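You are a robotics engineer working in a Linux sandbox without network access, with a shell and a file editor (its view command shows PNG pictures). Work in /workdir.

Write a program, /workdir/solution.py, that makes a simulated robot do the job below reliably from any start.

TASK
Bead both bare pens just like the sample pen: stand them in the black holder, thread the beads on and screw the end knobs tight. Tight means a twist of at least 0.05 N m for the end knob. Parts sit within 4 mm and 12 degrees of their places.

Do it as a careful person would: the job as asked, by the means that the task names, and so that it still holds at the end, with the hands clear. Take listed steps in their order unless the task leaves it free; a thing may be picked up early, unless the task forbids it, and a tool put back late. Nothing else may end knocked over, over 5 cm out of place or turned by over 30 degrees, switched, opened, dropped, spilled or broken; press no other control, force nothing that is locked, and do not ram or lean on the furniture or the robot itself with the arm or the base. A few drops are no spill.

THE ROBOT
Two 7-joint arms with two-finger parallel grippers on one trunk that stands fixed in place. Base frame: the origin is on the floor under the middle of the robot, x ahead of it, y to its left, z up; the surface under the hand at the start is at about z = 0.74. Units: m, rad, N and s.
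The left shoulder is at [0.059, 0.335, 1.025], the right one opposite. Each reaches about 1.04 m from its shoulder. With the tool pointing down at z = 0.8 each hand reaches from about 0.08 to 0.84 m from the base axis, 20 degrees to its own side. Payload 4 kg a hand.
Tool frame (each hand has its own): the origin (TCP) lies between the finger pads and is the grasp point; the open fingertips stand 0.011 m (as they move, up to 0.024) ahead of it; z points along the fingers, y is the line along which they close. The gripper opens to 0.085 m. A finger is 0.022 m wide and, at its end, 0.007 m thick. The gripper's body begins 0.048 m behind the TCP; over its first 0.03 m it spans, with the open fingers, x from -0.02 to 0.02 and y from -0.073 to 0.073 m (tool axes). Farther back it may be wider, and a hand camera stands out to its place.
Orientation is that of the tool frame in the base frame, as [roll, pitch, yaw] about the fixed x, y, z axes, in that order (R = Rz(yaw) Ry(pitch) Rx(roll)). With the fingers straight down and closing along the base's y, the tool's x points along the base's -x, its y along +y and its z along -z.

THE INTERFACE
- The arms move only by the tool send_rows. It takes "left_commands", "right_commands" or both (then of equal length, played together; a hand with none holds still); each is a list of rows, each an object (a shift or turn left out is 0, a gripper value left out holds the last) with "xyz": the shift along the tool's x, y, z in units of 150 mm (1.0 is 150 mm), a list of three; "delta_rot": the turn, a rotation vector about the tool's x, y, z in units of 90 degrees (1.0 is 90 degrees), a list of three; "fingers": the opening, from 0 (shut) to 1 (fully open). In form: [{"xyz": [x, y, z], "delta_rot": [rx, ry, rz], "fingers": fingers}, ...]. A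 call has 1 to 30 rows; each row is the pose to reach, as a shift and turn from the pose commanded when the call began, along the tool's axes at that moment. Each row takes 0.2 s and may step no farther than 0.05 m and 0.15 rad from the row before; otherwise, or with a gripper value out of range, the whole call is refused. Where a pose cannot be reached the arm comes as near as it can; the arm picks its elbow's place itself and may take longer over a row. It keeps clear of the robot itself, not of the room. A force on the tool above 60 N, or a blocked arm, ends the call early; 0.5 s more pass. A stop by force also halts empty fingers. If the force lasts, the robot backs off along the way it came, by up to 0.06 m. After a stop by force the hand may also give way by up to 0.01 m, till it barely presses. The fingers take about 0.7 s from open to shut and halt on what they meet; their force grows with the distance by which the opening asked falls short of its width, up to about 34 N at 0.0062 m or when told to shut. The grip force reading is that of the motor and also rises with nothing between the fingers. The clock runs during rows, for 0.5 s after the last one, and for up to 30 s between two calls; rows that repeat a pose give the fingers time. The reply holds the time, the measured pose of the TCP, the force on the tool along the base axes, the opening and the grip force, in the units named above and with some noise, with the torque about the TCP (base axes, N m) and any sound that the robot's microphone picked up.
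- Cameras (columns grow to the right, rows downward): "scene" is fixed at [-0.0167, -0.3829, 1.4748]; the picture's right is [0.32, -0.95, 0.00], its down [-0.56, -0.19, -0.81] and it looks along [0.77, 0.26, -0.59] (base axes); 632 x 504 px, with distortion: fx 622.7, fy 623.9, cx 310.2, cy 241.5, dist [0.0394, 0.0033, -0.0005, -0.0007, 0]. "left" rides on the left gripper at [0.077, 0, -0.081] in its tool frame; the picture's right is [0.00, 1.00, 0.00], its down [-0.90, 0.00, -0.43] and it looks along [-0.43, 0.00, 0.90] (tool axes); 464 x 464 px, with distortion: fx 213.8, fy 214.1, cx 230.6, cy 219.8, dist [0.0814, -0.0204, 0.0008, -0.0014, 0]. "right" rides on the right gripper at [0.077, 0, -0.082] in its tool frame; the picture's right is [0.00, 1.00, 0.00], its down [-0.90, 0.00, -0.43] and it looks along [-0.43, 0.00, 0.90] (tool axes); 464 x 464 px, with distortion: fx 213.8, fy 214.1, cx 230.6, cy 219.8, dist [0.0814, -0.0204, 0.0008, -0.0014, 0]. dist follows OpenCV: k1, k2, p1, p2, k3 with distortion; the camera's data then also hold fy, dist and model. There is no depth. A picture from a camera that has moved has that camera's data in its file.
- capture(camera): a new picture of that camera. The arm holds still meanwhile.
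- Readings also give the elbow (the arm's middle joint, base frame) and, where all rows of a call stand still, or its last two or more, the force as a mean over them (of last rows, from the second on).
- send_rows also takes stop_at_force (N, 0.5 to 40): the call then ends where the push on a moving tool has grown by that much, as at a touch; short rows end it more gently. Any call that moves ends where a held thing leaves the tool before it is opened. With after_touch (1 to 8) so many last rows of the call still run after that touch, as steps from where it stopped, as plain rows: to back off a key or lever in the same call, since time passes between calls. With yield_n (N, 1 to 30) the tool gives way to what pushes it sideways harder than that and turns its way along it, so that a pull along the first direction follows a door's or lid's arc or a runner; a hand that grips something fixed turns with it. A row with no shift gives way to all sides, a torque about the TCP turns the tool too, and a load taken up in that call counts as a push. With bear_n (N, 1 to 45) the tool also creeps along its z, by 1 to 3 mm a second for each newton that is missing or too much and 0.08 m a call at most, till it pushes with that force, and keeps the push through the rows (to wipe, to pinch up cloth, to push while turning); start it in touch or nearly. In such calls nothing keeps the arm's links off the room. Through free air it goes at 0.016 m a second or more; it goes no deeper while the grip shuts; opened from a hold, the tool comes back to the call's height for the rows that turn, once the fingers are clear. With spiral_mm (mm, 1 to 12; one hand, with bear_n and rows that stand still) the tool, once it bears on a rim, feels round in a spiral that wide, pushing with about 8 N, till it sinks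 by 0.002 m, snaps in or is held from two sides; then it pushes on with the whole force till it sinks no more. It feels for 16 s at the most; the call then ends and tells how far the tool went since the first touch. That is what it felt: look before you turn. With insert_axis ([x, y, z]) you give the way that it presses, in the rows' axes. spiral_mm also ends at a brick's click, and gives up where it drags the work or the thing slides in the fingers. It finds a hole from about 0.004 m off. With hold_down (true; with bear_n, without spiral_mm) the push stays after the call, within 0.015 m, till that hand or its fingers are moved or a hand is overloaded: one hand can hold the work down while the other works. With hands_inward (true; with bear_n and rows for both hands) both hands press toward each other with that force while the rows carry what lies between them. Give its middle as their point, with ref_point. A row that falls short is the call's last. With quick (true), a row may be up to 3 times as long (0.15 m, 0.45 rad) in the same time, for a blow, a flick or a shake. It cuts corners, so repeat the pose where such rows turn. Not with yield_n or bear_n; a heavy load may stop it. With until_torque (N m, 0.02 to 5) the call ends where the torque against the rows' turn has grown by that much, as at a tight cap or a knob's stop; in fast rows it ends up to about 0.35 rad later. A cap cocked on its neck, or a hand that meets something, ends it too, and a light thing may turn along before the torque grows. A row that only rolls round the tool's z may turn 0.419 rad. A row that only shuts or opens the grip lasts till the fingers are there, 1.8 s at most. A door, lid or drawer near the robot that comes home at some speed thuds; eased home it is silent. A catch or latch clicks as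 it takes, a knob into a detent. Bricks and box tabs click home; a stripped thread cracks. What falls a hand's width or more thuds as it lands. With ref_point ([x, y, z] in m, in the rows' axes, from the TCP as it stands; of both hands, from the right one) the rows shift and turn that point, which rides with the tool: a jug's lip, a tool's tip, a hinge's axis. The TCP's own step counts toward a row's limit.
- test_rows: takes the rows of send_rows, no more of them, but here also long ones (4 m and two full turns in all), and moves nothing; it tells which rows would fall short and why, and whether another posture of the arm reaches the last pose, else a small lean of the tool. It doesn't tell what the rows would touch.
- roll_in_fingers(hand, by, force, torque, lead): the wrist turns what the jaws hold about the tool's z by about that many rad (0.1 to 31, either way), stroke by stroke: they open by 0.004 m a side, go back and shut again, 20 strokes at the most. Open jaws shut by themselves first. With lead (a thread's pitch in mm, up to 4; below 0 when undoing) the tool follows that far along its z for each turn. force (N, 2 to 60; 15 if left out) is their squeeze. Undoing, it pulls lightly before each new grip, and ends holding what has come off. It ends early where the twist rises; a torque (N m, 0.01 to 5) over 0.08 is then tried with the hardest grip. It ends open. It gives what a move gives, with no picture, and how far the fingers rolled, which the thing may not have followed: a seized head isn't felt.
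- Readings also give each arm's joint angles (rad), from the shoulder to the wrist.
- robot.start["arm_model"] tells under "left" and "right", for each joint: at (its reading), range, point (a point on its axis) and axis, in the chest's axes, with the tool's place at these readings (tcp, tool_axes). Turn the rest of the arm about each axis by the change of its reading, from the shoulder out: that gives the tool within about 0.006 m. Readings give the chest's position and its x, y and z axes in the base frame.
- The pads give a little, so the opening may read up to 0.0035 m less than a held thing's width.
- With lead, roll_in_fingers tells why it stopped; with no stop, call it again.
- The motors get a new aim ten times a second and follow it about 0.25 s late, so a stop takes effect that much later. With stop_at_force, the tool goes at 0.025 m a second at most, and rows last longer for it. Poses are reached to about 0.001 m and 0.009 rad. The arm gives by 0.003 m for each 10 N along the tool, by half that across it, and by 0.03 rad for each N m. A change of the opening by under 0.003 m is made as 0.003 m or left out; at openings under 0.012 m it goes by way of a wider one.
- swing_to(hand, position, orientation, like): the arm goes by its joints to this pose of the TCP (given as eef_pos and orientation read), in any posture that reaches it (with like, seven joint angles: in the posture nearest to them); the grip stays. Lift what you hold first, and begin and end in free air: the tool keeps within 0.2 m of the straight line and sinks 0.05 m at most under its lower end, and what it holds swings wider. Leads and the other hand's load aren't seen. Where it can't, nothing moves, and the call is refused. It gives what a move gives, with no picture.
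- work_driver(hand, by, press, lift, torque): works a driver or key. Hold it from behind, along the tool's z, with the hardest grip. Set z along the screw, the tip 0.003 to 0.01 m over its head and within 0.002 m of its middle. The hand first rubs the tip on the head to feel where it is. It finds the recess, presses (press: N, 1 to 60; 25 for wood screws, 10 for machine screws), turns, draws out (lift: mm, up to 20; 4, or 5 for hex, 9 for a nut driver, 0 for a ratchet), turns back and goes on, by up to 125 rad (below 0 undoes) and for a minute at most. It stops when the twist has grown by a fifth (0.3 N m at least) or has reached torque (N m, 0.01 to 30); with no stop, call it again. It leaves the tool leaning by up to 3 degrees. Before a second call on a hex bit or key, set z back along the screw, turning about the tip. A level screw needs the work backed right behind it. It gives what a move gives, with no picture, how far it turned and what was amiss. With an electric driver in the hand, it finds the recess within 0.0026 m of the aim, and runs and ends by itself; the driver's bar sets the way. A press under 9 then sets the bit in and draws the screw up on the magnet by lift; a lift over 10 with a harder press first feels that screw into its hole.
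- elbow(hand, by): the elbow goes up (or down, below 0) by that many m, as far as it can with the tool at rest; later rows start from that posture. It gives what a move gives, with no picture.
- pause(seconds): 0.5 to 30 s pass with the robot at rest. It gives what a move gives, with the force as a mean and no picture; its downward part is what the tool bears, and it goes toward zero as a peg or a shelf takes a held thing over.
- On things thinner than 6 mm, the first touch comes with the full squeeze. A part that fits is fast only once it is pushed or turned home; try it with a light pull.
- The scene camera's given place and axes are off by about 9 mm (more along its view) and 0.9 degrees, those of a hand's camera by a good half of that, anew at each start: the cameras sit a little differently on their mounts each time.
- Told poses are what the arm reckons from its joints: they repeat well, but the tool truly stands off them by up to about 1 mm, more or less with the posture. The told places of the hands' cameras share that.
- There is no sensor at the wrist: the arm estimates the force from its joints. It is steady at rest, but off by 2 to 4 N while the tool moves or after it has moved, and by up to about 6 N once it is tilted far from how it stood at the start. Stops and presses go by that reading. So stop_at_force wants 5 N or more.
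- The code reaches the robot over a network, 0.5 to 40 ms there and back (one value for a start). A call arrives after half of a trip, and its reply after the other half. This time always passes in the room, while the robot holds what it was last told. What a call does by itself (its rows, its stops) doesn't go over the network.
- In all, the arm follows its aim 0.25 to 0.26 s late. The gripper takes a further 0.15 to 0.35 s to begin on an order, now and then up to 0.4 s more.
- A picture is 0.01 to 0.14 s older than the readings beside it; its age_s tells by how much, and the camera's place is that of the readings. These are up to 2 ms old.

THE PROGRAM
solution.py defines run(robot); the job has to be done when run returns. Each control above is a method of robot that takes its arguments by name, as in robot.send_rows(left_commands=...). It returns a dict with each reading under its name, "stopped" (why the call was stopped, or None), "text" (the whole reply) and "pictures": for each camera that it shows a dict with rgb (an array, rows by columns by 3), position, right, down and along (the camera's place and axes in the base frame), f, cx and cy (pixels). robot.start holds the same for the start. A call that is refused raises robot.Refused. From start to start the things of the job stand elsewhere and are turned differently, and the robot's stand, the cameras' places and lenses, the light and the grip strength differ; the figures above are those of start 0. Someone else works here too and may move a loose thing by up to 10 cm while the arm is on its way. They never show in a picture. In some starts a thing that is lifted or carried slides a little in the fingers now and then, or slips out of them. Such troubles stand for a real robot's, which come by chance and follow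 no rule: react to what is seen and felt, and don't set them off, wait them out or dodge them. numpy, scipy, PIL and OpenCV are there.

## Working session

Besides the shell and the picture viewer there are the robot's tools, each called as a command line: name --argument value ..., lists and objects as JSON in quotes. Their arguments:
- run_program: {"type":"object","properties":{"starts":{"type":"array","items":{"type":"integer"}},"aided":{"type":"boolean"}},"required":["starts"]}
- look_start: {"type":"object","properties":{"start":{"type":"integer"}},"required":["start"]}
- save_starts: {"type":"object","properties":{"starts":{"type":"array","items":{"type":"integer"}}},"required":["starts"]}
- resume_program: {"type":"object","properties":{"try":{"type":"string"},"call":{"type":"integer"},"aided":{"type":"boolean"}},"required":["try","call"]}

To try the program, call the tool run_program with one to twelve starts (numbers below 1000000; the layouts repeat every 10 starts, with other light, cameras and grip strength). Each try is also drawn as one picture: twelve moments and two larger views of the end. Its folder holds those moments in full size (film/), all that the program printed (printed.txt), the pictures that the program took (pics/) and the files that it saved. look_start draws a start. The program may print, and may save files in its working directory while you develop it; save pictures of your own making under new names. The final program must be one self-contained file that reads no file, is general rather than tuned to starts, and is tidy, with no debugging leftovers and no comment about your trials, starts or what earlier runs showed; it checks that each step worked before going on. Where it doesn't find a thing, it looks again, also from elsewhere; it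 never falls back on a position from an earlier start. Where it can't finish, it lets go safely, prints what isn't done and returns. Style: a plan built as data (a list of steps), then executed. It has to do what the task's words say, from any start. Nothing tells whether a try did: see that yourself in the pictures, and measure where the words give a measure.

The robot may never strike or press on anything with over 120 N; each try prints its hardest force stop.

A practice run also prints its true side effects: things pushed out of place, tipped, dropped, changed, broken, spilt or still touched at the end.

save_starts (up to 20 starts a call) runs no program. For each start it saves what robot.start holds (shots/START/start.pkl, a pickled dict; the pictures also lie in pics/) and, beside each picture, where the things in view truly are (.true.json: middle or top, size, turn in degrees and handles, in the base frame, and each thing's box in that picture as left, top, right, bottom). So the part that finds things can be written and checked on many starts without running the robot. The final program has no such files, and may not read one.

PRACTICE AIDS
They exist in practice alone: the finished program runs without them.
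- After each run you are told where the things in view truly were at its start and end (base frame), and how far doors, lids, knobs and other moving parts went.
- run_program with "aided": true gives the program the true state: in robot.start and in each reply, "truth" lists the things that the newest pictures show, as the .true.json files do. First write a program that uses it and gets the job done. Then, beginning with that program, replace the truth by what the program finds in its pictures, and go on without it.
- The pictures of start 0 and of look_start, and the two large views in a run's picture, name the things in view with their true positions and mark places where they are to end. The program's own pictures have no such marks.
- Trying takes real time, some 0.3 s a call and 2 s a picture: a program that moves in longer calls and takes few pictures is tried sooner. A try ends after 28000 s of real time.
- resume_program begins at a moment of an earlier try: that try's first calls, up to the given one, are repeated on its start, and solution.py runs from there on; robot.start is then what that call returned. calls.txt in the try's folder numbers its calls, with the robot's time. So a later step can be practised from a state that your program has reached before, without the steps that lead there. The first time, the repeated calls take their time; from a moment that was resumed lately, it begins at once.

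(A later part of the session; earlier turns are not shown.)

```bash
    """Of (cost, option) pairs, the one whose cost is least once the further cost is added."""
    best = (np.inf, None)
    for cost, option in sorted(options, key=lambda pair: pair[0]):
        if cost >= best[0]:
            break
        best = min(best, (cost + further_cost(option), option), key=lambda pair: pair[0])
    return best


def degrees_between(a, b):
    return float(np.degrees(np.arccos(np.clip(np.dot(unit(a), unit(b)), -1, 1))))


def azimuth_of(axes):
    return bearing(axes[:, 1]) + 90


class Job:
    def __init__(self, robot):
        self.link = Link(robot)
        self.arms = [Arm(self.link, "left", 1), Arm(self.link, "right", -1)]
        self.board = self.sockets = None
        self.order, self.parts, self.lying_pens = [], [], []
        self.pens = [Pen(), Pen()]
        self.false_alarms, self.bad_grasps = [], []
        self.stale = False

    # ------------------------------------------------------------ what is known of the room

    def floors(self):
        return ([post((0, 0), 9, TABLE_Z), self.board.prism(BOARD, BOARD_Z)]
                + [self.board.prism(plate, PLATE_Z) for plate in DARK_PLATES])

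    def things(self, without=()):
        """Everything that stands on the floors, as upright prisms."""
        board, sample = self.board, self.board.to_base([*SAMPLE, 0])
        prisms = [board.prism(cradle, CRADLE_Z) for cradle in CRADLES] + [board.prism(SIGN, SIGN_Z)]
        prisms += [post(sample, 0.014, SIGN_Z), post(sample, 0.011, SAMPLE_COLLAR_Z + 0.085)]
        for peg in peg_tops(board):
            prisms += [post(peg, PEG_RADIUS, PEG_Z), post(peg, 2 * MM, PIN_Z)]
        for part in self.parts:
            if not any(part is other for other in without):
                prisms.append(post(part.centre, part.kind.radius, part.centre[2] + part.kind.height / 2))
        for pen in self.lying_pens:
            if not any(pen is other for other in without):
                frame = Frame(pen.tip, bearing(pen.axis))
                prisms += [frame.prism((0, PEN_COLLAR, -PEN_RADIUS, PEN_RADIUS), pen.point(0.045)[2] + PEN_RADIUS),
                           frame.prism((PEN_COLLAR, PEN_LENGTH, -2 * MM, 2 * MM), pen.point(0.115)[2] + 3 * MM)]
        if self.sockets is not None:
            frame = Frame(self.sockets.mean(0), bearing(self.sockets[1] - self.sockets[0]))
            outline = (-HOLDER_HALF[0], HOLDER_HALF[0], -HOLDER_HALF[1], HOLDER_HALF[1])
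            prisms.append(frame.prism(outline, self.sockets[:, 2].max() - SOCKET_HEIGHT + HOLDER_PLATE))
            for n, (socket, pen) in enumerate(zip(self.sockets, self.pens)):
                if not any(other == ("socket", n) for other in without if isinstance(other, tuple)):
                    prisms.append(post(socket, SOCKET_RADIUS, socket[2]))
                if pen.standing and not any(pen is other for other in without):
                    prisms += [post(socket, 0.011, self.stack_top(n)[2]), post(socket, 5 * MM, self.rod_tip(n)[2])]
        return prisms

    def on_pen(self, n, distance):
        """The point of a standing pen's axis at this distance from its writing tip."""
        share = (distance - SOCKET_DEPTH / 2) / (PEN_LENGTH - SOCKET_DEPTH / 2)
        return self.sockets[n] + (distance - SOCKET_DEPTH) * UP + share * self.pens[n].lean

    def rod_tip(self, n):
        return self.on_pen(n, PEN_LENGTH)

    def stack_length(self, n):
        return PEN_COLLAR + sum(kind.height for kind in self.pens[n].stack)

    def stack_top(self, n):
        return self.on_pen(n, self.stack_length(n))

    def crowding(self, pose, width, wanted, without=(), floor=TABLE_Z):
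        """A cost that grows as the hand has less room than wanted, and is endless where it would touch."""
        floors = self.floors()
        things = self.things(without) + [prism for prism in floors if prism[-1] > floor + MM]
        pads, body = (placed(cloud, pose) for cloud in hand_points(round(width, 3)))
        room = min(clearance(pads, things), clearance(body, things + floors) - 4 * MM)
        if min(room, clearance(pads, floors)) < 0.6 * MM:
            return np.inf
        return 3 * max(1 - room / wanted, 0) ** 2

    # ------------------------------------------------------------ getting about and looking

    def other(self, arm):
        return self.arms[arm is self.arms[0]]

    def go(self, arm, pose, width=None, alone=True):
        if alone:
            self.park(self.other(arm))
        arm.travel(pose, self.floors() + self.things(), width)

    def park(self, arm):
        place = np.array(PARKED) * [1, arm.side, 1]
        if length(arm.pose[0] - place) > 0.02:
            arm.travel((place, attitude(0, 15)), self.floors() + self.things())

    def nearer_arm(self, point):
        return self.arms[int(point[1] < 0)]

    def tour(self, arm, stations):
        views = []
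        for x, y, height, azimuth, tilt in stations:
            camera = self.board.to_base([x, y * arm.side, BOARD_Z + height])
            poses = [(abs(lean) / 20 + rise / 0.03, pose_with(CAMERA, camera + rise * UP, attitude(azimuth * arm.side, tilt + lean)))
                     for lean in (0, -5, 5, -10, 10, -20, 20) for rise in (0, 0.03, 0.07)]
            _, pose = cheapest(poses, lambda p: arm.strain(p) + 3 * self.crowding(p, FULL_OPENING, 0.025))
            if pose is not None:
                self.go(arm, pose, FULL_OPENING, alone=False)
                views.append(arm.look())
        self.park(arm)
        return views

    def look_from(self, arm, target, offset):
        """A view of target with the camera at that offset from it, or None where the hand cannot go."""
        options, now = [], arm.pose[1]
        for azimuth, tilt, farther in itertools.product(range(-120, 121, 15), range(-20, 81, 10), (1, 1.25, 1.6)):
            axes = attitude(azimuth, tilt)
            x, y, z = -offset @ axes
            down, aside = np.degrees(np.arctan2([-x, y], [z, np.hypot(x, z)]))
            if -8 < down < 30 and abs(aside) < 28:
                cost = length(rotvec(now.T @ axes)) / 2 + 4 * (farther - 1) + (abs(aside) + abs(down - 20)) / 80
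                options.append((cost, pose_with(CAMERA, target + farther * offset, axes)))
        _, pose = cheapest(options, lambda p: arm.strain(p) + 2 * self.crowding(p, FULL_OPENING, 0.015))
        if pose is None:
            return None
        self.go(arm, pose, FULL_OPENING)
        return arm.look()

    def look_round(self, arm, target, sides, distance):
        """Views of target from several sides, each an (azimuth from the arm's side, elevation)."""
        toward_arm = bearing(SHOULDER * [1, arm.side, 1] - target)
        offsets = [distance * (np.cos(np.radians(e)) * heading(toward_arm + a) + np.sin(np.radians(e)) * UP) for a, e in sides]
        views = [view for view in (self.look_from(arm, target, offset) for offset in offsets) if view is not None]
        if len(views) < min(2, len(sides)):
            raise Trouble("there is no room to look from")
        return views

    def look_past_load(self, arm, view, targets, count, without=()):
        """Slanting views of targets by shifting the hand, without turning it; view shows where the hand hides things."""
        position, axes = view.pose
        options = []
        for azimuth, (out, height) in itertools.product(range(0, 360, 20), ((0.075, 0.085), (0.08, 0.115), (0.09, 0.16))):
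            camera = targets[0] + out * heading(azimuth) + height * UP
            pose = pose_with(CAMERA, camera, axes)
            around = np.vstack([view.ring(target, 0.013, UP, 8)[0] for target in targets]) + position - pose[0]
            sight = np.linspace(camera, targets[-1], 20)[:-4]
            if view.sees(around).all() and clearance(sight, self.things(without)) > 4 * MM:
                load = clearance(placed(arm.load, pose), self.things())
                cost = height / 0.05 + arm.strain(pose) + self.crowding(pose, arm.width, 0.015) + (np.inf if load < 8 * MM else 0)
                options.append((cost, azimuth, pose))

        def spread(chosen):
            normals = heading(np.array([azimuth for _, azimuth, _ in chosen], float))[:, :2]
            least_gap = min(abs(wrapped(a[1] - b[1])) for a, b in itertools.combinations(chosen, 2))
            return sum(cost for cost, _, _ in chosen) + 2 / (np.linalg.eigvalsh(normals.T @ normals)[0] + 0.01) + 30 / (least_gap + 1)

        options = sorted((option for option in options if option[0] < np.inf), key=lambda option: option[0])[:24]
        if len(options) < count:
            raise Trouble("there is no room to look from")
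        views = []
        for _, _, pose in sorted(min(itertools.combinations(options, count), key=spread), key=lambda o: (o[1] - azimuth_of(axes) - 180) % 360):
            self.go(arm, pose)
            views.append(arm.look())
        return views

    # ------------------------------------------------------------ taking stock

    def get_bearings(self):
        """Finds the board, calibrates both cameras on it and takes stock."""
        first = [arm.look() for arm in self.arms]
        self.board, fit = find_board(first)
        for x, y in ((0.55, 0.2), (0.65, 0.25)):
            if fit > 0.45:
                break
            for arm in self.arms:
                arm.travel((np.array([x, y * arm.side, 1.02]), attitude(0, 20)), [post((0, 0), 9, TABLE_Z)], FULL_OPENING)
            first = [arm.look() for arm in self.arms]
            self.board, fit = find_board(first)
        if fit <= 0.45:
            self.board = None
            raise Trouble("the board is not in view")
        for arm in self.arms:
            if abs(arm.pose[0][1]) < 0.3:
                arm.move((np.array([arm.pose[0][0], 0.33 * arm.side, arm.pose[0][2]]), arm.pose[1]))
        views = [[view] + self.tour(arm, CALIBRATION + SURVEY) for arm, view in zip(self.arms, first)]
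        self.board, mounts = calibrate(views, self.board)
        for arm, mount, group in zip(self.arms, mounts, views):
            arm.mount, arm.white = mount, arm.white + white_balance(group, self.board)
            for view in group:
                view.white = arm.white
        self.take_stock(views[0][1:] + views[1][1:])

    def survey(self, wider=False):
        for arm in self.arms:
            self.park(arm)
        self.take_stock([view for arm in self.arms for view in self.tour(arm, SURVEY + WIDER_SURVEY * wider)])

    def take_stock(self, views):
        self.note_sockets(find_sockets(views, self.board))
        self.lying_pens = find_lying_pens(views, self.board)
        used = [kind for pen in self.pens for kind in pen.stack]
        wanted = {kind: len(self.pens) - used.count(kind) for kind in (PURPLE, TEAL, GOLD, SILVER, PEARL, KNOB)}
        self.parts = sort_parts(views, self.board, wanted, self.false_alarms, self.sockets, self.lying_pens)
        self.stale = False

    def note_sockets(self, sockets):
        """Takes over newly measured sockets, keeping which is which."""
        if sockets is None:
            return
        if self.sockets is not None and length(sockets - self.sockets).sum() > length(sockets[::-1] - self.sockets).sum():
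            sockets = sockets[::-1].copy()
        overhang = self.board.to_local(sockets.mean(0))
        if inside(overhang, BOARD) or not inside(overhang, BOARD, 0.075):
            sockets[:, 2] = (BOARD_Z if inside(overhang, BOARD) else TABLE_Z) + SOCKET_HEIGHT
        self.sockets = sockets

    def read_sample(self):
        target = self.board.to_base([*SAMPLE, SAMPLE_COLLAR_Z + 0.032])
        self.order = read_order(self.look_round(self.arms[0], target, [(-25, 30), (25, 30)], 0.15), self.board)
        print("The sample reads, from the collar up:", ", ".join(kind.name for kind in self.order))

    def examine_holder(self):
        if self.sockets is None:
            self.survey(wider=True)
        if self.sockets is None:
            raise Trouble("the holder is not in view")
        middle = self.sockets.mean(0)
        views = self.look_round(self.nearer_arm(middle), middle, [(-60, 60), (0, 65), (60, 60)], 0.19)
        sockets = find_sockets(views, self.board)
        if sockets is None:
            self.sockets = None
            raise Trouble("the holder is no longer where it was")
        self.note_sockets(sockets)

    # ------------------------------------------------------------ the holder and the pens

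    def overhang(self):
        """How the holder should shift so that neither socket stands beyond the board's edge."""
        local = self.board.to_local(self.sockets)
        if not inside(local.mean(0), BOARD, 0.03):
            return np.zeros(3)
        low, high = np.array(BOARD[0::2]) + 8 * MM, np.array(BOARD[1::2]) - 8 * MM
        shift = np.maximum(low - local[:, :2].min(0), 0) + np.minimum(high - local[:, :2].max(0), 0)
        return turn("z", self.board.yaw) @ np.r_[shift, 0]

    def steady_holder(self):
        """A holder that hangs over the board's edge would rock: it is drawn a little way onto the board."""
        self.examine_holder()
        shift = self.overhang()
        if length(shift) < 6 * MM or self.holder_drawn:
            return
        shift *= min(1, 0.038 / length(shift))
        n = int(np.argmax(self.sockets @ shift))
        along = unit(self.sockets[1 - n] - self.sockets[n])
        levelling = rotation(np.cross(along, unit(along * [1, 1, 0])))
        place = self.sockets[n] - 0.012 * UP
        goal = at_height(place + shift, BOARD_Z + SOCKET_HEIGHT - 0.012)
        options = [(abs(wrapped(azimuth - bearing(along))) / 60, Grasp(arm, attitude(azimuth, 45), np.array([0, 0, 0.012]), 0.04))
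                   for arm in self.arms for azimuth in range(-90, 91, 10)]
        _, grasp = cheapest(options, lambda g: sum(
            g.arm.strain(g.at(p)) + self.crowding(g.at(p), g.opening, 8 * MM, [("socket", n)]) for p in (place, goal)))
        if grasp is None:
            raise Trouble("the holder cannot be grasped")
        arm = grasp.arm
        self.go(arm, raised(grasp.at(place), HOVER), grasp.opening)
        self.close_in(grasp, place, 2 * SOCKET_RADIUS)
        self.holder_drawn = True
        high = max(place[2], goal[2]) + 2 * MM
        axes = levelling @ grasp.axes
        arm.move(grasp.at(at_height(place, high), axes), 3 * MM, grasp.point)
        arm.feel(grasp.at(at_height(goal, high), axes), force=15)
        arm.feel(grasp.at(at_height(placed(grasp.point, arm.pose), goal[2]), axes), 2 * MM)
        self.let_go(arm, grasp.opening)
        self.sockets = self.sockets + shift
        self.examine_holder()

    holder_drawn = False

    def close_in(self, grasp, place, size):
        """Sinks from the hover onto a thing of this size and shuts the fingers on it."""
        arm, pose = grasp.arm, grasp.at(place)
        self.bad_grasps.append((place, grasp))
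        arm.move(raised(pose, 0.02))
        arm.settle(raised(pose, 0.02), grasp.point, 0.5 * MM)
        if arm.feel(pose) and arm.pose[0][2] > pose[0][2] + 1.5 * MM:
            self.stale = True
            raise Trouble("a finger met something on its way down")
        arm.settle(pose, grasp.point, 0.7 * MM)
        if not size - 3.5 * MM < arm.grip(0) < size + 1.5 * MM:
            self.stale = True
            width = arm.width
            arm.grip(grasp.opening)
            raise Trouble(f"the fingers shut to {width / MM:.1f} mm on what should be {size / MM:.1f} mm")
        self.bad_grasps.pop()

    def let_go(self, arm, opening, rise=HOVER):
        arm.grip(opening)
        arm.load = np.zeros((0, 3))
        arm.move(raised(arm.pose, rise), 0.015)

    def check_hold(self, arm, size):
        if arm.width < size - 3.5 * MM:
            self.stale = True
            raise Trouble("the thing has slipped out of the fingers")

    def wariness(self, place, grasp):
        """A cost for a grasp that is like one that has failed there."""
        return sum(2 * (other.arm is grasp.arm) * np.exp(-(length(rotvec(other.axes.T @ grasp.axes)) / 0.4) ** 2)
                   for spot, other in self.bad_grasps if length(spot - place) < 0.01)

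    def level_pen(self, pen):
        """A measured pen that lies on its cradles or flat on a floor gets the exact height of those."""
        middle = pen.point(0.045)
        for z in (CRADLE_Z - 2 * MM, ground(self.board, middle) + PEN_RADIUS):
            if abs(middle[2] - z) < 4.5 * MM and abs(pen.axis[2]) < 0.07:
                axis = unit(pen.axis * [1, 1, 0])
                return LyingPen(at_height(middle, z) - 0.045 * axis, axis)
        return pen

    def plan_pen(self, pen, n):
        """A grasp for a lying pen, how far from its tip, and the tool's axes that stand it in socket n."""
        upright = lru_cache(None)(lambda arm, tilt, distance, point: cheapest(
            [(arm.strain(pose_with(point, self.sockets[n] + distance * UP, axes)), axes)
             for axes in (attitude(azimuth, tilt) for azimuth in range(-180, 180, 15))],
            lambda axes: self.crowding(pose_with(point, self.sockets[n] + (distance - 0.034) * UP, axes), 0.028, 0.012, [("socket", n), pen])))
        pitch = np.degrees(np.arcsin(pen.axis[2]))
        options = []
        for arm, way, tilt, distance in itertools.product(self.arms, (1, -1), range(-40, 61, 10), (0.053, 0.06, 0.068)):
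            standing = tilt + way * (90 - pitch)
            place = pen.point(distance)
            depth = min(0.014, place[2] - ground(self.board, place) - 1.5 * MM)
            grasp = Grasp(arm, attitude(bearing(way * pen.axis), tilt), grip_point(tilt, depth), 0.026)
            if -50 <= standing <= 95:
                cost = abs(tilt + 30) / 60 + (distance - 0.053) / 0.02 + arm.strain(grasp.at(place), raised(grasp.at(place), 0.05))
                options.append((cost + self.wariness(place, grasp), (grasp, distance, standing)))

        def further_cost(option):
            grasp, distance, standing = option
            place = pen.point(distance)
            cost = self.crowding(grasp.at(place), grasp.opening, 4 * MM, [pen], ground(self.board, place))
            return cost if cost == np.inf else cost + upright(grasp.arm, standing, distance, tuple(grasp.point))[0]

        _, option = cheapest(options, further_cost)
        if option is None:
            raise Trouble("the pen cannot be grasped where it lies")
        grasp, distance, standing = option
        return grasp, distance, upright(grasp.arm, standing, distance, tuple(grasp.point))[1]

    def stand_pen(self, n):
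        if not self.lying_pens:
            self.survey(wider=True)
        if not self.lying_pens or self.sockets is None:
            raise Trouble("no bare pen is in view" if self.sockets is not None else "the holder is not in view")
        pen = self.level_pen(self.lying_pens[0])
        self.lying_pens[0] = pen
        grasp, distance, axes = self.plan_pen(pen, n)
        arm = grasp.arm
        self.go(arm, raised(grasp.at(pen.point(distance)), 0.045), grasp.opening)
        seen, fit = refit_pen([arm.look()], pen, in_height=False)
        note("pen hover", fit, (seen.point(distance) - pen.point(distance)) / MM, degrees_between(seen.axis, pen.axis))
        if fit < 0.6 or degrees_between(seen.axis, pen.axis) > 5:
            self.stale = True
            raise Trouble("the pen is no longer where it was")
        self.close_in(grasp, pen.point(distance) + (seen.point(distance) - pen.point(distance)) * 0, 2 * PEN_RADIUS)
        self.lying_pens.pop(0)
        self.stale = True
        held = LyingPen((pen.tip - arm.pose[0]) @ arm.pose[1], pen.axis @ arm.pose[1])
        arm.load = held.point(np.linspace(0, PEN_LENGTH, 16))
        arm.move(raised(arm.pose, 0.03), 0.01)
        over = pose_with(held.tip, self.sockets[n] + 0.02 * UP, axes)
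        self.go(arm, over)
        self.check_hold(arm, 2 * PEN_RADIUS)
        view, = self.look_past_load(arm, arm.look(), [self.sockets[n]], 2, [("socket", n)])[:1]
        mouth, fit = climb(lambda c: socket_fit([view], c), self.sockets[n], 6 * MM, MM)
        note("socket", fit, (mouth - self.sockets[n]) / MM)
        self.go(arm, over)
        arm.settle(over, held.tip, 0.6 * MM)
        touched = arm.feel(raised(over, -0.02 - 0.034), force=8)
        depth = self.sockets[n][2] - placed(held.tip, arm.pose)[2]
        note("pen in", touched, depth)
        if depth < 0.018:
            raise Trouble("the pen does not go into its socket")
        self.let_go(arm, grasp.opening, 0.11)
        self.pens[n].standing = True
        self.stale = False

    # ------------------------------------------------------------ loose parts

    def find(self, kind):
        for wider in (None, False, True):
            if wider is not None:
                self.survey(wider)
            found = [part for part in self.parts if part.kind is kind]
            if found:
                return max(found, key=lambda part: part.score)
        raise Trouble(f"no {kind.name} is in view")

    def grasps(self, part, attitudes):
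        """(cost, grasp) for a part, for both arms and these (azimuth, tilt) pairs; crowding is not counted."""
        room_below = part.centre[2] - ground(self.board, part.centre) - 1.2 * MM
        for arm, (azimuth, tilt) in itertools.product(self.arms, attitudes):
            axes, depth = attitude(azimuth, tilt), min(7 * MM, room_below)
            pose = pose_with(grip_point(tilt, depth), part.centre, axes)
            strain = arm.strain(pose, raised(pose, HOVER)) + max(-arm.side * part.centre[1] - 0.1, 0) / 0.05
            for (less, slack, cost) in ((0, 8, 0), (0, 5, 0.5), (2, 8, 1.0), (2, 5, 1.5)) if strain < np.inf else ():
                grasp = Grasp(arm, axes, grip_point(tilt, depth - less * MM), 2 * part.kind.radius + slack * MM)
                yield strain + cost + self.wariness(part.centre, grasp), grasp

    def grasp_crowding(self, part, grasp):
        return self.crowding(grasp.at(part.centre), grasp.opening, 4 * MM, [part], ground(self.board, part.centre))

    def plan_threading(self, arm, n, kind):
        """The cost and the tool's axes for bringing a part down pen n."""
        point, seat = grip_point(WORK_TILT, 7 * MM), self.stack_top(n) + kind.height / 2 * UP
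        options = [(arm.strain(pose_with(point, seat, axes), pose_with(point, self.rod_tip(n) + 0.03 * UP, axes)), axes)
                   for axes in (attitude(azimuth, WORK_TILT) for azimuth in range(-120, 121, 10))]
        return cheapest(options, lambda axes: self.crowding(pose_with(point, seat, axes), 0.026, 0.02, [self.pens[n]]))

    def lift(self, part, grasp):
        self.close_in(grasp, part.centre, 2 * part.kind.radius)
        self.parts = [other for other in self.parts if other is not part]
        self.stale = True
        arm = grasp.arm
        arm.load = (part.centre - arm.pose[0]) @ arm.pose[1] + part.kind.radius * directions(45)
        arm.move(raised(arm.pose, 0.03), 0.015)
        self.check_hold(arm, 2 * part.kind.radius)

    def hover_over(self, part, grasp):
        """Brings the open fingers over a part and sees it from there."""
        self.go(grasp.arm, raised(grasp.at(part.centre), HOVER), grasp.opening)
        view = grasp.arm.look()
        centre, fit = middle_of([view], part.kind, part.centre, 4.5 * MM)
        note("hover", part.kind.name, fit, (centre - part.centre) / MM)
        if not is_kind([view], part.kind, centre, fit):
            self.stale = True
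            raise Trouble(f"the {part.kind.name} is no longer where it was")
        part.centre = centre
        return view

    def examine(self, part):
        """Looks at a part from above and all round to see which way its hole runs."""
        sides = [(0, 88), (0, 48), (90, 48), (180, 55), (-90, 48)]
        views = self.look_round(self.nearer_arm(part.centre), part.centre, sides, 0.125)
        part.axis = part_axis(views, part)
        note("examined", part.kind.name, part.axis)

    def rehandle(self, part):
        """Sets a part down on a spare place, upright or as near to that as one move allows."""
        axis = part.axis
        lying = abs(axis[2]) < 0.9
        azimuths = [bearing(axis) + a + b for a in (0, 180) for b in (0, -12, 12)] if lying else range(0, 360, 15)
        options = []
        for cost, grasp in self.grasps(part, itertools.product(azimuths, range(-45, 66, 10))):
            held = axis @ grasp.axes
            for tilt in range(-45, 66, 5):
                upright = (attitude(0, tilt) @ held)[2]
                off = np.degrees(np.arccos(np.clip(upright if part.kind is KNOB else abs(upright), -1, 1)))
                drop = max(-np.min((hand_points(0.018)[0] - grasp.point) @ attitude(0, tilt)[2]) - part.kind.height / 2 + MM, 0)
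                options.append((cost + min(off / 5, 6 + off / 15) + drop / 0.005, (grasp, tilt, drop, held)))
        crowding = lru_cache(None)(lambda key: self.grasp_crowding(part, next(o[0] for _, o in options if id(o[0]) == key)))
        places = {}

        def further_cost(option):
            grasp, tilt, drop, held = option
            cost = crowding(id(grasp))
            if cost < np.inf:
                places[id(option)] = self.spare_place(part, grasp, tilt, drop, held)
                cost += places[id(option)][0]
            return cost

        _, option = cheapest(options, further_cost)
        if option is None:
            raise Trouble(f"the {part.kind.name} cannot be grasped where it lies")
        grasp, (place, pose) = option[0], places[id(option)][1]
        note("rehandle", grasp.arm.name, azimuth_of(grasp.axes), np.degrees(np.arcsin(grasp.axes[2, 0])), option[1:], place)
        self.go(grasp.arm, raised(grasp.at(part.centre), HOVER), grasp.opening)
        self.lift(part, grasp)
        self.set_down(grasp.arm, part, place, pose)

    def spare_place(self, part, grasp, tilt, drop, held):
        options, things = [], self.things([part])
        for spot in SPARE_PLACES:
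            place = self.board.to_base([*spot, PLATE_Z + part.kind.height / 2])
            if clearance(at_height(place, PLATE_Z)[None], things) < 0.022 or grasp.arm.side * place[1] < -0.12:
                continue
            toward_arm = bearing(SHOULDER * [1, grasp.arm.side, 1] - place)
            for azimuth in range(-180, 180, 30):
                axes = attitude(azimuth, tilt)
                top = axes @ held
                facing = length(top[:2]) * abs(wrapped(bearing(top) - toward_arm)) / 60
                options.append((facing + abs(wrapped(azimuth - toward_arm - 180)) / 200, (place, grasp.at(place + drop * UP, axes))))
        return cheapest(options, lambda o: grasp.arm.strain(o[1], raised(o[1], HOVER))
                        + self.crowding(o[1], grasp.opening, 8 * MM, [part], PLATE_Z))

    def set_down(self, arm, part, place, pose):
        self.go(arm, raised(pose, 0.022))
        self.check_hold(arm, 2 * part.kind.radius)
        arm.feel(pose, 4 * MM)
        arm.grip(arm.width + 4 * MM)
        self.let_go(arm, 2 * part.kind.radius + 8 * MM)
        self.parts.append(Part(part.kind, place, part.score + 1))
        self.stale = False

    def fetch(self, kind, n):
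        """Takes an upright part of this kind into a hand; gives its grasp and the axes for threading it."""
        for _ in range(6):
            part = self.find(kind)
            if kind is KNOB and part.axis is None:
                self.examine(part)
            if part.axis is not None and part.axis[2] < 0.97:
                self.rehandle(part)
                continue
            threading = {arm: self.plan_threading(arm, n, kind) for arm in self.arms}
            options = [(cost + threading[grasp.arm][0], grasp)
                       for cost, grasp in self.grasps(part, [(azimuth, WORK_TILT) for azimuth in range(-180, 180, 8)])]
            cost, grasp = cheapest(options, lambda g: self.grasp_crowding(part, g))
            if grasp is None:
                self.examine(part)
                self.rehandle(part)
                continue
            note("grasp", kind.name, grasp.arm.name, round(azimuth_of(grasp.axes)), round(cost, 2), grasp.opening)
            view = self.hover_over(part, grasp)
            if kind is not KNOB and part.axis is None:
                axis, fit = hole_axis([view], kind, [part.centre], lowest=40)
                note("hole", axis, fit)
                if fit < 0.2 or axis[2] < 0.97:
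                    self.examine(part)
                    continue
            self.lift(part, grasp)
            return grasp, threading[grasp.arm][1]
        raise Trouble(f"the {kind.name} does not stay upright")

    # ------------------------------------------------------------ threading

    def measure_rod(self, n, views):
        free = PEN_LENGTH - self.stack_length(n)
        upright = self.sockets[n] + (PEN_LENGTH - SOCKET_DEPTH) * UP
        tip, fit = climb(lambda tips: rod_fit(views, tips, self.sockets[n], free), upright, 7 * MM, 0.5 * MM)
        note("rod", n, free, round(fit, 2), (tip - upright) / MM)
        self.pens[n].lean = tip - upright
        return fit

    def line_up(self, n, kind, grasp, axes):
        """Measures the held part and the rod with one camera; gives the part's middle in tool axes."""
        arm = grasp.arm
        self.go(arm, grasp.at(self.rod_tip(n) + 0.035 * UP, axes))
        self.check_hold(arm, 2 * kind.radius)
        first = arm.look()
        views = self.look_past_load(arm, first, [self.rod_tip(n), self.rod_tip(n) - 0.02 * UP], 3, [self.pens[n]])
        self.check_hold(arm, 2 * kind.radius)
        self.measure_rod(n, views)
        held = []
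        for view in views:
            centre, fit = middle_of([view], kind, placed(grasp.point, view.pose), 4.5 * MM)
            held.append((centre - view.pose[0]) @ view.pose[1])
            note("held", round(fit, 2), (held[-1] - grasp.point) / MM, *(hole_axis([view], kind, [centre], 40, 2) if kind is not KNOB else ()))
        return np.median(held, 0)

    def thread(self, n, place):
        kind = self.order[place]
        grasp, axes = self.fetch(kind, n)
        arm = grasp.arm
        held = self.line_up(n, kind, grasp, axes)
        entry = pose_with(held, self.rod_tip(n) + kind.height / 2 * UP, axes)
        self.go(arm, raised(entry, 0.022))
        arm.move(raised(entry, 4 * MM), 0.01)
        arm.settle(raised(entry, 4 * MM), held)
        seat = pose_with(held, self.stack_top(n) + (kind.height / 2 + 4 * MM) * UP, axes)
        touched = arm.feel(raised(entry, -8 * MM), 2.5 * MM, 6)
        note("entry", touched, (placed(held, arm.pose) - self.rod_tip(n)) / MM, arm.reading("ft_force"))
        if not touched:
            touched = arm.feel(seat)
            note("seat", touched, (placed(held, arm.pose) - self.stack_top(n)) / MM, arm.reading("ft_force"))
        if arm.pose[0][2] > entry[0][2] - 7 * MM:
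            raise Trouble("the part does not go onto the rod")
        self.let_go(arm, 2 * kind.radius + 8 * MM, entry[0][2] + 0.03 - arm.pose[0][2])
        self.pens[n].stack.append(kind)
        self.stale = False

    def put_on_knob(self, n):
        grasp, axes = self.fetch(KNOB, n)
        arm = grasp.arm
        held = self.line_up(n, KNOB, grasp, axes)
        entry = pose_with(held, self.rod_tip(n) + KNOB.height / 2 * UP, axes)
        self.go(arm, raised(entry, 0.022))
        for aside in (4.2, 4.2, 0, 0):
            start = (entry[0] + aside * MM * axes[:, 1] + 4 * MM * UP, axes)
            arm.move(start, 0.01)
            arm.settle(start, held)
            touched = arm.feel(raised(start, -0.011), MM, 6)
            note("knob", aside, touched, (placed(held, arm.pose) - self.rod_tip(n)) / MM, arm.reading("ft_force"))
            if aside:
                arm.move(start, 0.01)
        self.let_go(arm, 2 * KNOB.radius + 8 * MM)
        self.pens[n].stack.append(KNOB)
        self.stale = False

E
cat >> src/c_find.py <<'E'

def sort_parts(views, board, wanted, false_alarms, sockets, pens):
    """The loose parts: as many of each kind as are wanted, the likeliest first, and whatever else is in the way."""
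    bare, pegs = bare_pegs(views, board), peg_tops(board)
    taken = [post(peg, 3.5 * MM, 1) for peg in bare] + [post(socket, 0.02, 1) for socket in (() if sockets is None else sockets)]
    taken += [Frame(pen.tip, bearing(pen.axis)).prism((0, PEN_LENGTH, -7 * MM, 7 * MM), 1) for pen in pens]
    things = []
    for centre, score in find_round_things(views, board):
        near = [view for view in views if view.sees(centre) and length(view.position - centre) < SIGHT_RANGE]
        if near and clearance(centre[None], taken) > 0:
            dark = np.median([view.darkness(face(view, centre, KNOB.radius)).mean() for view in near])
            things.append((centre, score, tint_of(near, centre, KNOB.radius), sparkle(near, centre), dark))

    def likeness(kind, centre, score, tint, busy, dark):
        if any(kind is other and length((centre - spot)[:2]) < 6 * MM for other, spot in false_alarms):
            return 0
        if kind in (PURPLE, TEAL, GOLD):
            return score * (length(tint - TINTS[kind]) < 0.3) * (score > 0.15)
        if length(tint - TINTS[SILVER]) > 0.14 or dark > 0.45:
            return 0
        if kind is SILVER:
            return (score > 0.2) * (score + 3 * min(busy, 0.1) + 0.3 * (length((pegs - centre)[:, :2]).min() < 3 * MM))
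        if kind is PEARL:
            return (score > 0.15) * (score + 0.3 - 2 * busy - 2 * max(tint[1] + 0.05, 0))
        return score * min(busy / 0.04, 1) * (1 - dark) * np.exp(-(length(tint - TINTS[SILVER]) / 0.09) ** 2)

    parts = []
    for kind, count in wanted.items():
        things.sort(key=lambda thing: -likeness(kind, *thing))
        for _ in range(count):
            if things and likeness(kind, *things[0]) > 0.04:
                thing = things.pop(0)
                parts.append(Part(kind, resting(board, kind, thing[0]), likeness(kind, *thing)))
    parts += [Part(OTHER, centre, score) for centre, score, *_ in things if score > 0.22]
    unclear = [peg for peg in pegs if all(length((peg - other)[:2]) > 5 * MM for other in bare + [part.centre for part in parts])]
    return parts + [Part(OTHER, peg + 8 * MM * UP, 0) for peg in unclear
                    if not all(length(view.tint(peg + 3 * MM * heading(45.0)) - PEG_TINT) < 9 for view in views[:0]) or True]


def resting(board, kind, centre):
    """The middle of a part at the height that it has on the floor or the peg under it."""
    on_peg = length((peg_tops(board) - centre)[:, :2]).min() < 3.5 * MM
    return at_height(centre, (PEG_Z if on_peg else ground(board, centre)) + kind.height / 2)


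def is_kind(views, kind, centre, fit):
    return fit > 0.12


def part_axis(views, part):
    centres = [climb(lambda c: roundness([view], c, part.kind.radius), part.centre, 3 * MM, 0.75 * MM)[0] for view in views]
    return hole_axis(views, part.kind, centres)[0]

E
cat > src/f_plan.py <<'E'

# ---------------------------------------------------------------- the plan

@dataclass(frozen=True)
class Step:
    title: str
    action: object
    arguments: tuple = ()


def make_plan():
    pens = range(2)
    return ([Step("find the board and the parts", Job.get_bearings),
             Step("read the sample pen", Job.read_sample),
             Step("see that the holder stands firm", Job.steady_holder)]
            + [Step(f"stand pen {n + 1} in the holder", Job.stand_pen, (n,)) for n in pens]
            + [Step(f"thread part {place + 1} onto pen {n + 1}", Job.thread, (n, place)) for n in pens for place in range(5)]
            + [Step(f"put the end knob on pen {n + 1}", Job.put_on_knob, (n,)) for n in pens])


def run(robot):
    job = Job(robot)
    for step in make_plan():
        note("STEP", step.title)
        step.action(job, *step.arguments)
E
cat > src/z_dev.py <<'E'

# ================= development only =================
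import pickle, sys, time, traceback
np.set_printoptions(precision=2, suppress=True, linewidth=200)
_N, _L, _J = [], [], []
def note(*a):
    t = _J[0].link.readings["clock"] if _J else 0
    _N.append(f"{t:6.1f} #{len(_L)} " + " ".join(f"{x:.3g}" if isinstance(x, float) else str(x) for x in a))
_init, _look = Job.__init__, Arm.look
def _init2(self, robot):
    _init(self, robot); _J.append(self)
Job.__init__ = _init2
def _look2(self):
    v = _look(self); j = _J[0]; f = sys._getframe(1); names = []
    while f and f.f_code.co_name != "_run":
        if not f.f_code.co_name.startswith("<"): names.append(f.f_code.co_name)
        f = f.f_back
    r = self.link.readings; pic = {k: x for k, x in r["pictures"][self.name].items() if k != "rgb"}
    _L.append(dict(pic, cam=self.name, tag="/".join(names[::-1]), png=cv2.imencode(".png", r["pictures"][self.name]["rgb"])[1],
                   state={k: x for k, x in r.items() if k not in ("pictures", "text", "arm_model")}, mount=self.mount, white=self.white,
                   board=None if j.board is None else (j.board.origin, j.board.yaw), sockets=None if j.sockets is None else j.sockets.copy(),
                   stacks=[[k.name for k in p.stack] for p in j.pens], leans=[p.lean for p in j.pens],
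                   parts=[(p.kind.name, p.centre) for p in j.parts]))
    v.index = len(_L) - 1
    return v
Arm.look = _look2
_stock = Job.take_stock
def _stock2(self, views):
    _stock(self, views)
    note("stock", [(p.kind.name[:6], round(p.score, 2), *np.round(p.centre, 3).tolist()) for p in self.parts], len(self.lying_pens), None if self.sockets is None else np.round(self.sockets, 3).tolist())
Job.take_stock = _stock2
_call = Link.call
def _call2(self, control, **k):
    r = _call(self, control, **k)
    if "heard" in r["text"]: note("HEARD", [l for l in r["text"].split("\n") if "heard" in l])
    if r["stopped"] and "as much as was asked" not in r["stopped"]: note("STOPPED", r["stopped"])
    return r
Link.call = _call2
_run = run
def run(robot):
    t0 = time.time()
    try: _run(robot)
    except Exception: note(traceback.format_exc()); print(traceback.format_exc()[-300:])
    open("notes.txt", "w").write("\n".join(_N) + "\n"); pickle.dump(_L, open("log.pkl", "wb"))
    print("real", round(time.time() - t0))
E
cat > build.sh <<'E'
#!/bin/sh
# ./build.sh [extra dev files]   |   ./build.sh final
cd /workdir
if [ "$1" = final ]; then cat src/[a-y]_*.py | grep -v '^ *note(' > solution.py; else cat src/[a-z]_*.py "$@" > solution.py; fi
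python3 -c "import ast;ast.parse(open('solution.py').read())" && wc -l solution.py
E
chmod +x build.sh
cat > dev/x1.py <<'E'
_axis=part_axis
def part_axis(views,part):
    a=_axis(views,part)
    if part.kind is KNOB:
        t=min([t for t in _J[0].link.readings['truth'] if t['name']=='end knob'],key=lambda t:length(part.centre-t['centre']))
        note('true knob',t)
        if t['tilt']<15: return UP
        _J[0].parts.remove(part) if 0 else None
        raise Trouble('lying knob')
    return a
E
./build.sh dev/x1.py
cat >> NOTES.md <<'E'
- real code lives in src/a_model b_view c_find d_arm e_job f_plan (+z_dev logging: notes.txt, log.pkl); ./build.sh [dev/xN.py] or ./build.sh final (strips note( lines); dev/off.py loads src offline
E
```

```text
1674 solution.py
```

```bash
cd /workdir && ls -la . src dev && cat build.sh && wc -l src/*.py
```

```text
.:
total 124
drwxr-xr-x  9 agent agent  4096 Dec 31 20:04 .
drwxr-xr-x 22 root  root   4096 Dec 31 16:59 ..
-rwxr-xr-x  1 agent agent   287 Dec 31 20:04 build.sh
drwxr-xr-x  2 agent agent  4096 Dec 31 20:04 dev
drwxr-xr-x  2 agent agent  4096 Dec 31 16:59 pics
drwxr-xr-x 30 agent agent  4096 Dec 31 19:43 runs
drwxr-xr-x 22 agent agent  4096 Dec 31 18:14 shots
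-rw-r--r--  1 agent agent 81169 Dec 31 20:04 solution.py
drwxr-xr-x  2 agent agent  4096 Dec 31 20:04 src
drwxr-xr-x  3 agent agent  4096 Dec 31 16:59 start0
drwxr-xr-x  2 agent agent  4096 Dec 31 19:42 v

dev:
total 144
drwxr-xr-x 2 agent agent 4096 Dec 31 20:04 .
drwxr-xr-x 9 agent agent 4096 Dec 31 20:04 ..
-rw-r--r-- 1 agent agent 2072 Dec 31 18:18 base0.py
-rw-r--r-- 1 agent agent 3520 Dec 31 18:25 base1.py
-rw-r--r-- 1 agent agent 5913 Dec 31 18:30 base2.py
-rw-r--r-- 1 agent agent 2554 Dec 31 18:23 cal1.py
-rw-r--r-- 1 agent agent  176 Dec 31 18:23 cal_l0.npy
-rw-r--r-- 1 agent agent 1799 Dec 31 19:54 cals.pkl
-rw-r--r-- 1 agent agent 2047 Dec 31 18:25 cam.py
-rw-r--r-- 1 agent agent 1009 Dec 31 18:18 e1.py
-rw-r--r-- 1 agent agent 3195 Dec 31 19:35 e10.py
-rw-r--r-- 1 agent agent  718 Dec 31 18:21 e2.py
-rw-r--r-- 1 agent agent 1451 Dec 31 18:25 e3.py
-rw-r--r-- 1 agent agent 1484 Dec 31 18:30 e4.py
-rw-r--r-- 1 agent agent 1298 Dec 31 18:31 e5.py
-rw-r--r-- 1 agent agent 1884 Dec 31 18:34 e6.py
-rw-r--r-- 1 agent agent 1314 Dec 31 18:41 e7.py
-rw-r--r-- 1 agent agent 1393 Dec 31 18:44 e8.py
-rw-r--r-- 1 agent agent 1075 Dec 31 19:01 e9.py
-rw-r--r-- 1 agent agent 2159 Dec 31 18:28 kin.py
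-rw-r--r-- 1 agent agent 1419 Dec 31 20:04 off.py
-rw-r--r-- 1 agent agent 1005 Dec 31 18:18 sheet.py
-rw-r--r-- 1 agent agent  596 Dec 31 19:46 t1.py
-rw-r--r-- 1 agent agent  794 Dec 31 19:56 t10.py
-rw-r--r-- 1 agent agent 1030 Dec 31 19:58 t11.py
-rw-r--r-- 1 agent agent 1538 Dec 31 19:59 t12.py
-rw-r--r-- 1 agent agent  800 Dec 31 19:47 t2.py
-rw-r--r-- 1 agent agent 1056 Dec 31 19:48 t3.py
-rw-r--r-- 1 agent agent  903 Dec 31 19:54 t4.py
-rw-r--r-- 1 agent agent  616 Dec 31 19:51 t5.py
-rw-r--r-- 1 agent agent 1164 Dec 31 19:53 t6.py
-rw-r--r-- 1 agent agent 2530 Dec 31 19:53 t7.py
-rw-r--r-- 1 agent agent 1633 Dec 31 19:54 t8.py
-rw-r--r-- 1 agent agent 2979 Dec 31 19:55 t9.py
-rw-r--r-- 1 agent agent  380 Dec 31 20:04 x1.py

src:
total 100
drwxr-xr-x 2 agent agent  4096 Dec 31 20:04 .
drwxr-xr-x 9 agent agent  4096 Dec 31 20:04 ..
-rw-r--r-- 1 agent agent 10745 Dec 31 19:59 a_model.py
-rw-r--r-- 1 agent agent 11201 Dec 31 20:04 b_view.py
-rw-r--r-- 1 agent agent 15413 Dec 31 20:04 c_find.py
-rw-r--r-- 1 agent agent  6591 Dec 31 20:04 d_arm.py
-rw-r--r-- 1 agent agent 33620 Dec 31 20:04 e_job.py
-rw-r--r-- 1 agent agent   870 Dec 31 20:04 f_plan.py
-rw-r--r-- 1 agent agent  2349 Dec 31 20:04 z_dev.py
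#!/bin/sh
# ./build.sh [extra dev files]   |   ./build.sh final
cd /workdir
if [ "$1" = final ]; then cat src/[a-y]_*.py | grep -v '^ *note(' > solution.py; else cat src/[a-z]_*.py "$@" > solution.py; fi
python3 -c "import ast;ast.parse(open('solution.py').read())" && wc -l solution.py
  267 src/a_model.py
  226 src/b_view.py
  313 src/c_find.py
  147 src/d_arm.py
  641 src/e_job.py
   25 src/f_plan.py
   45 src/z_dev.py
 1664 total
```

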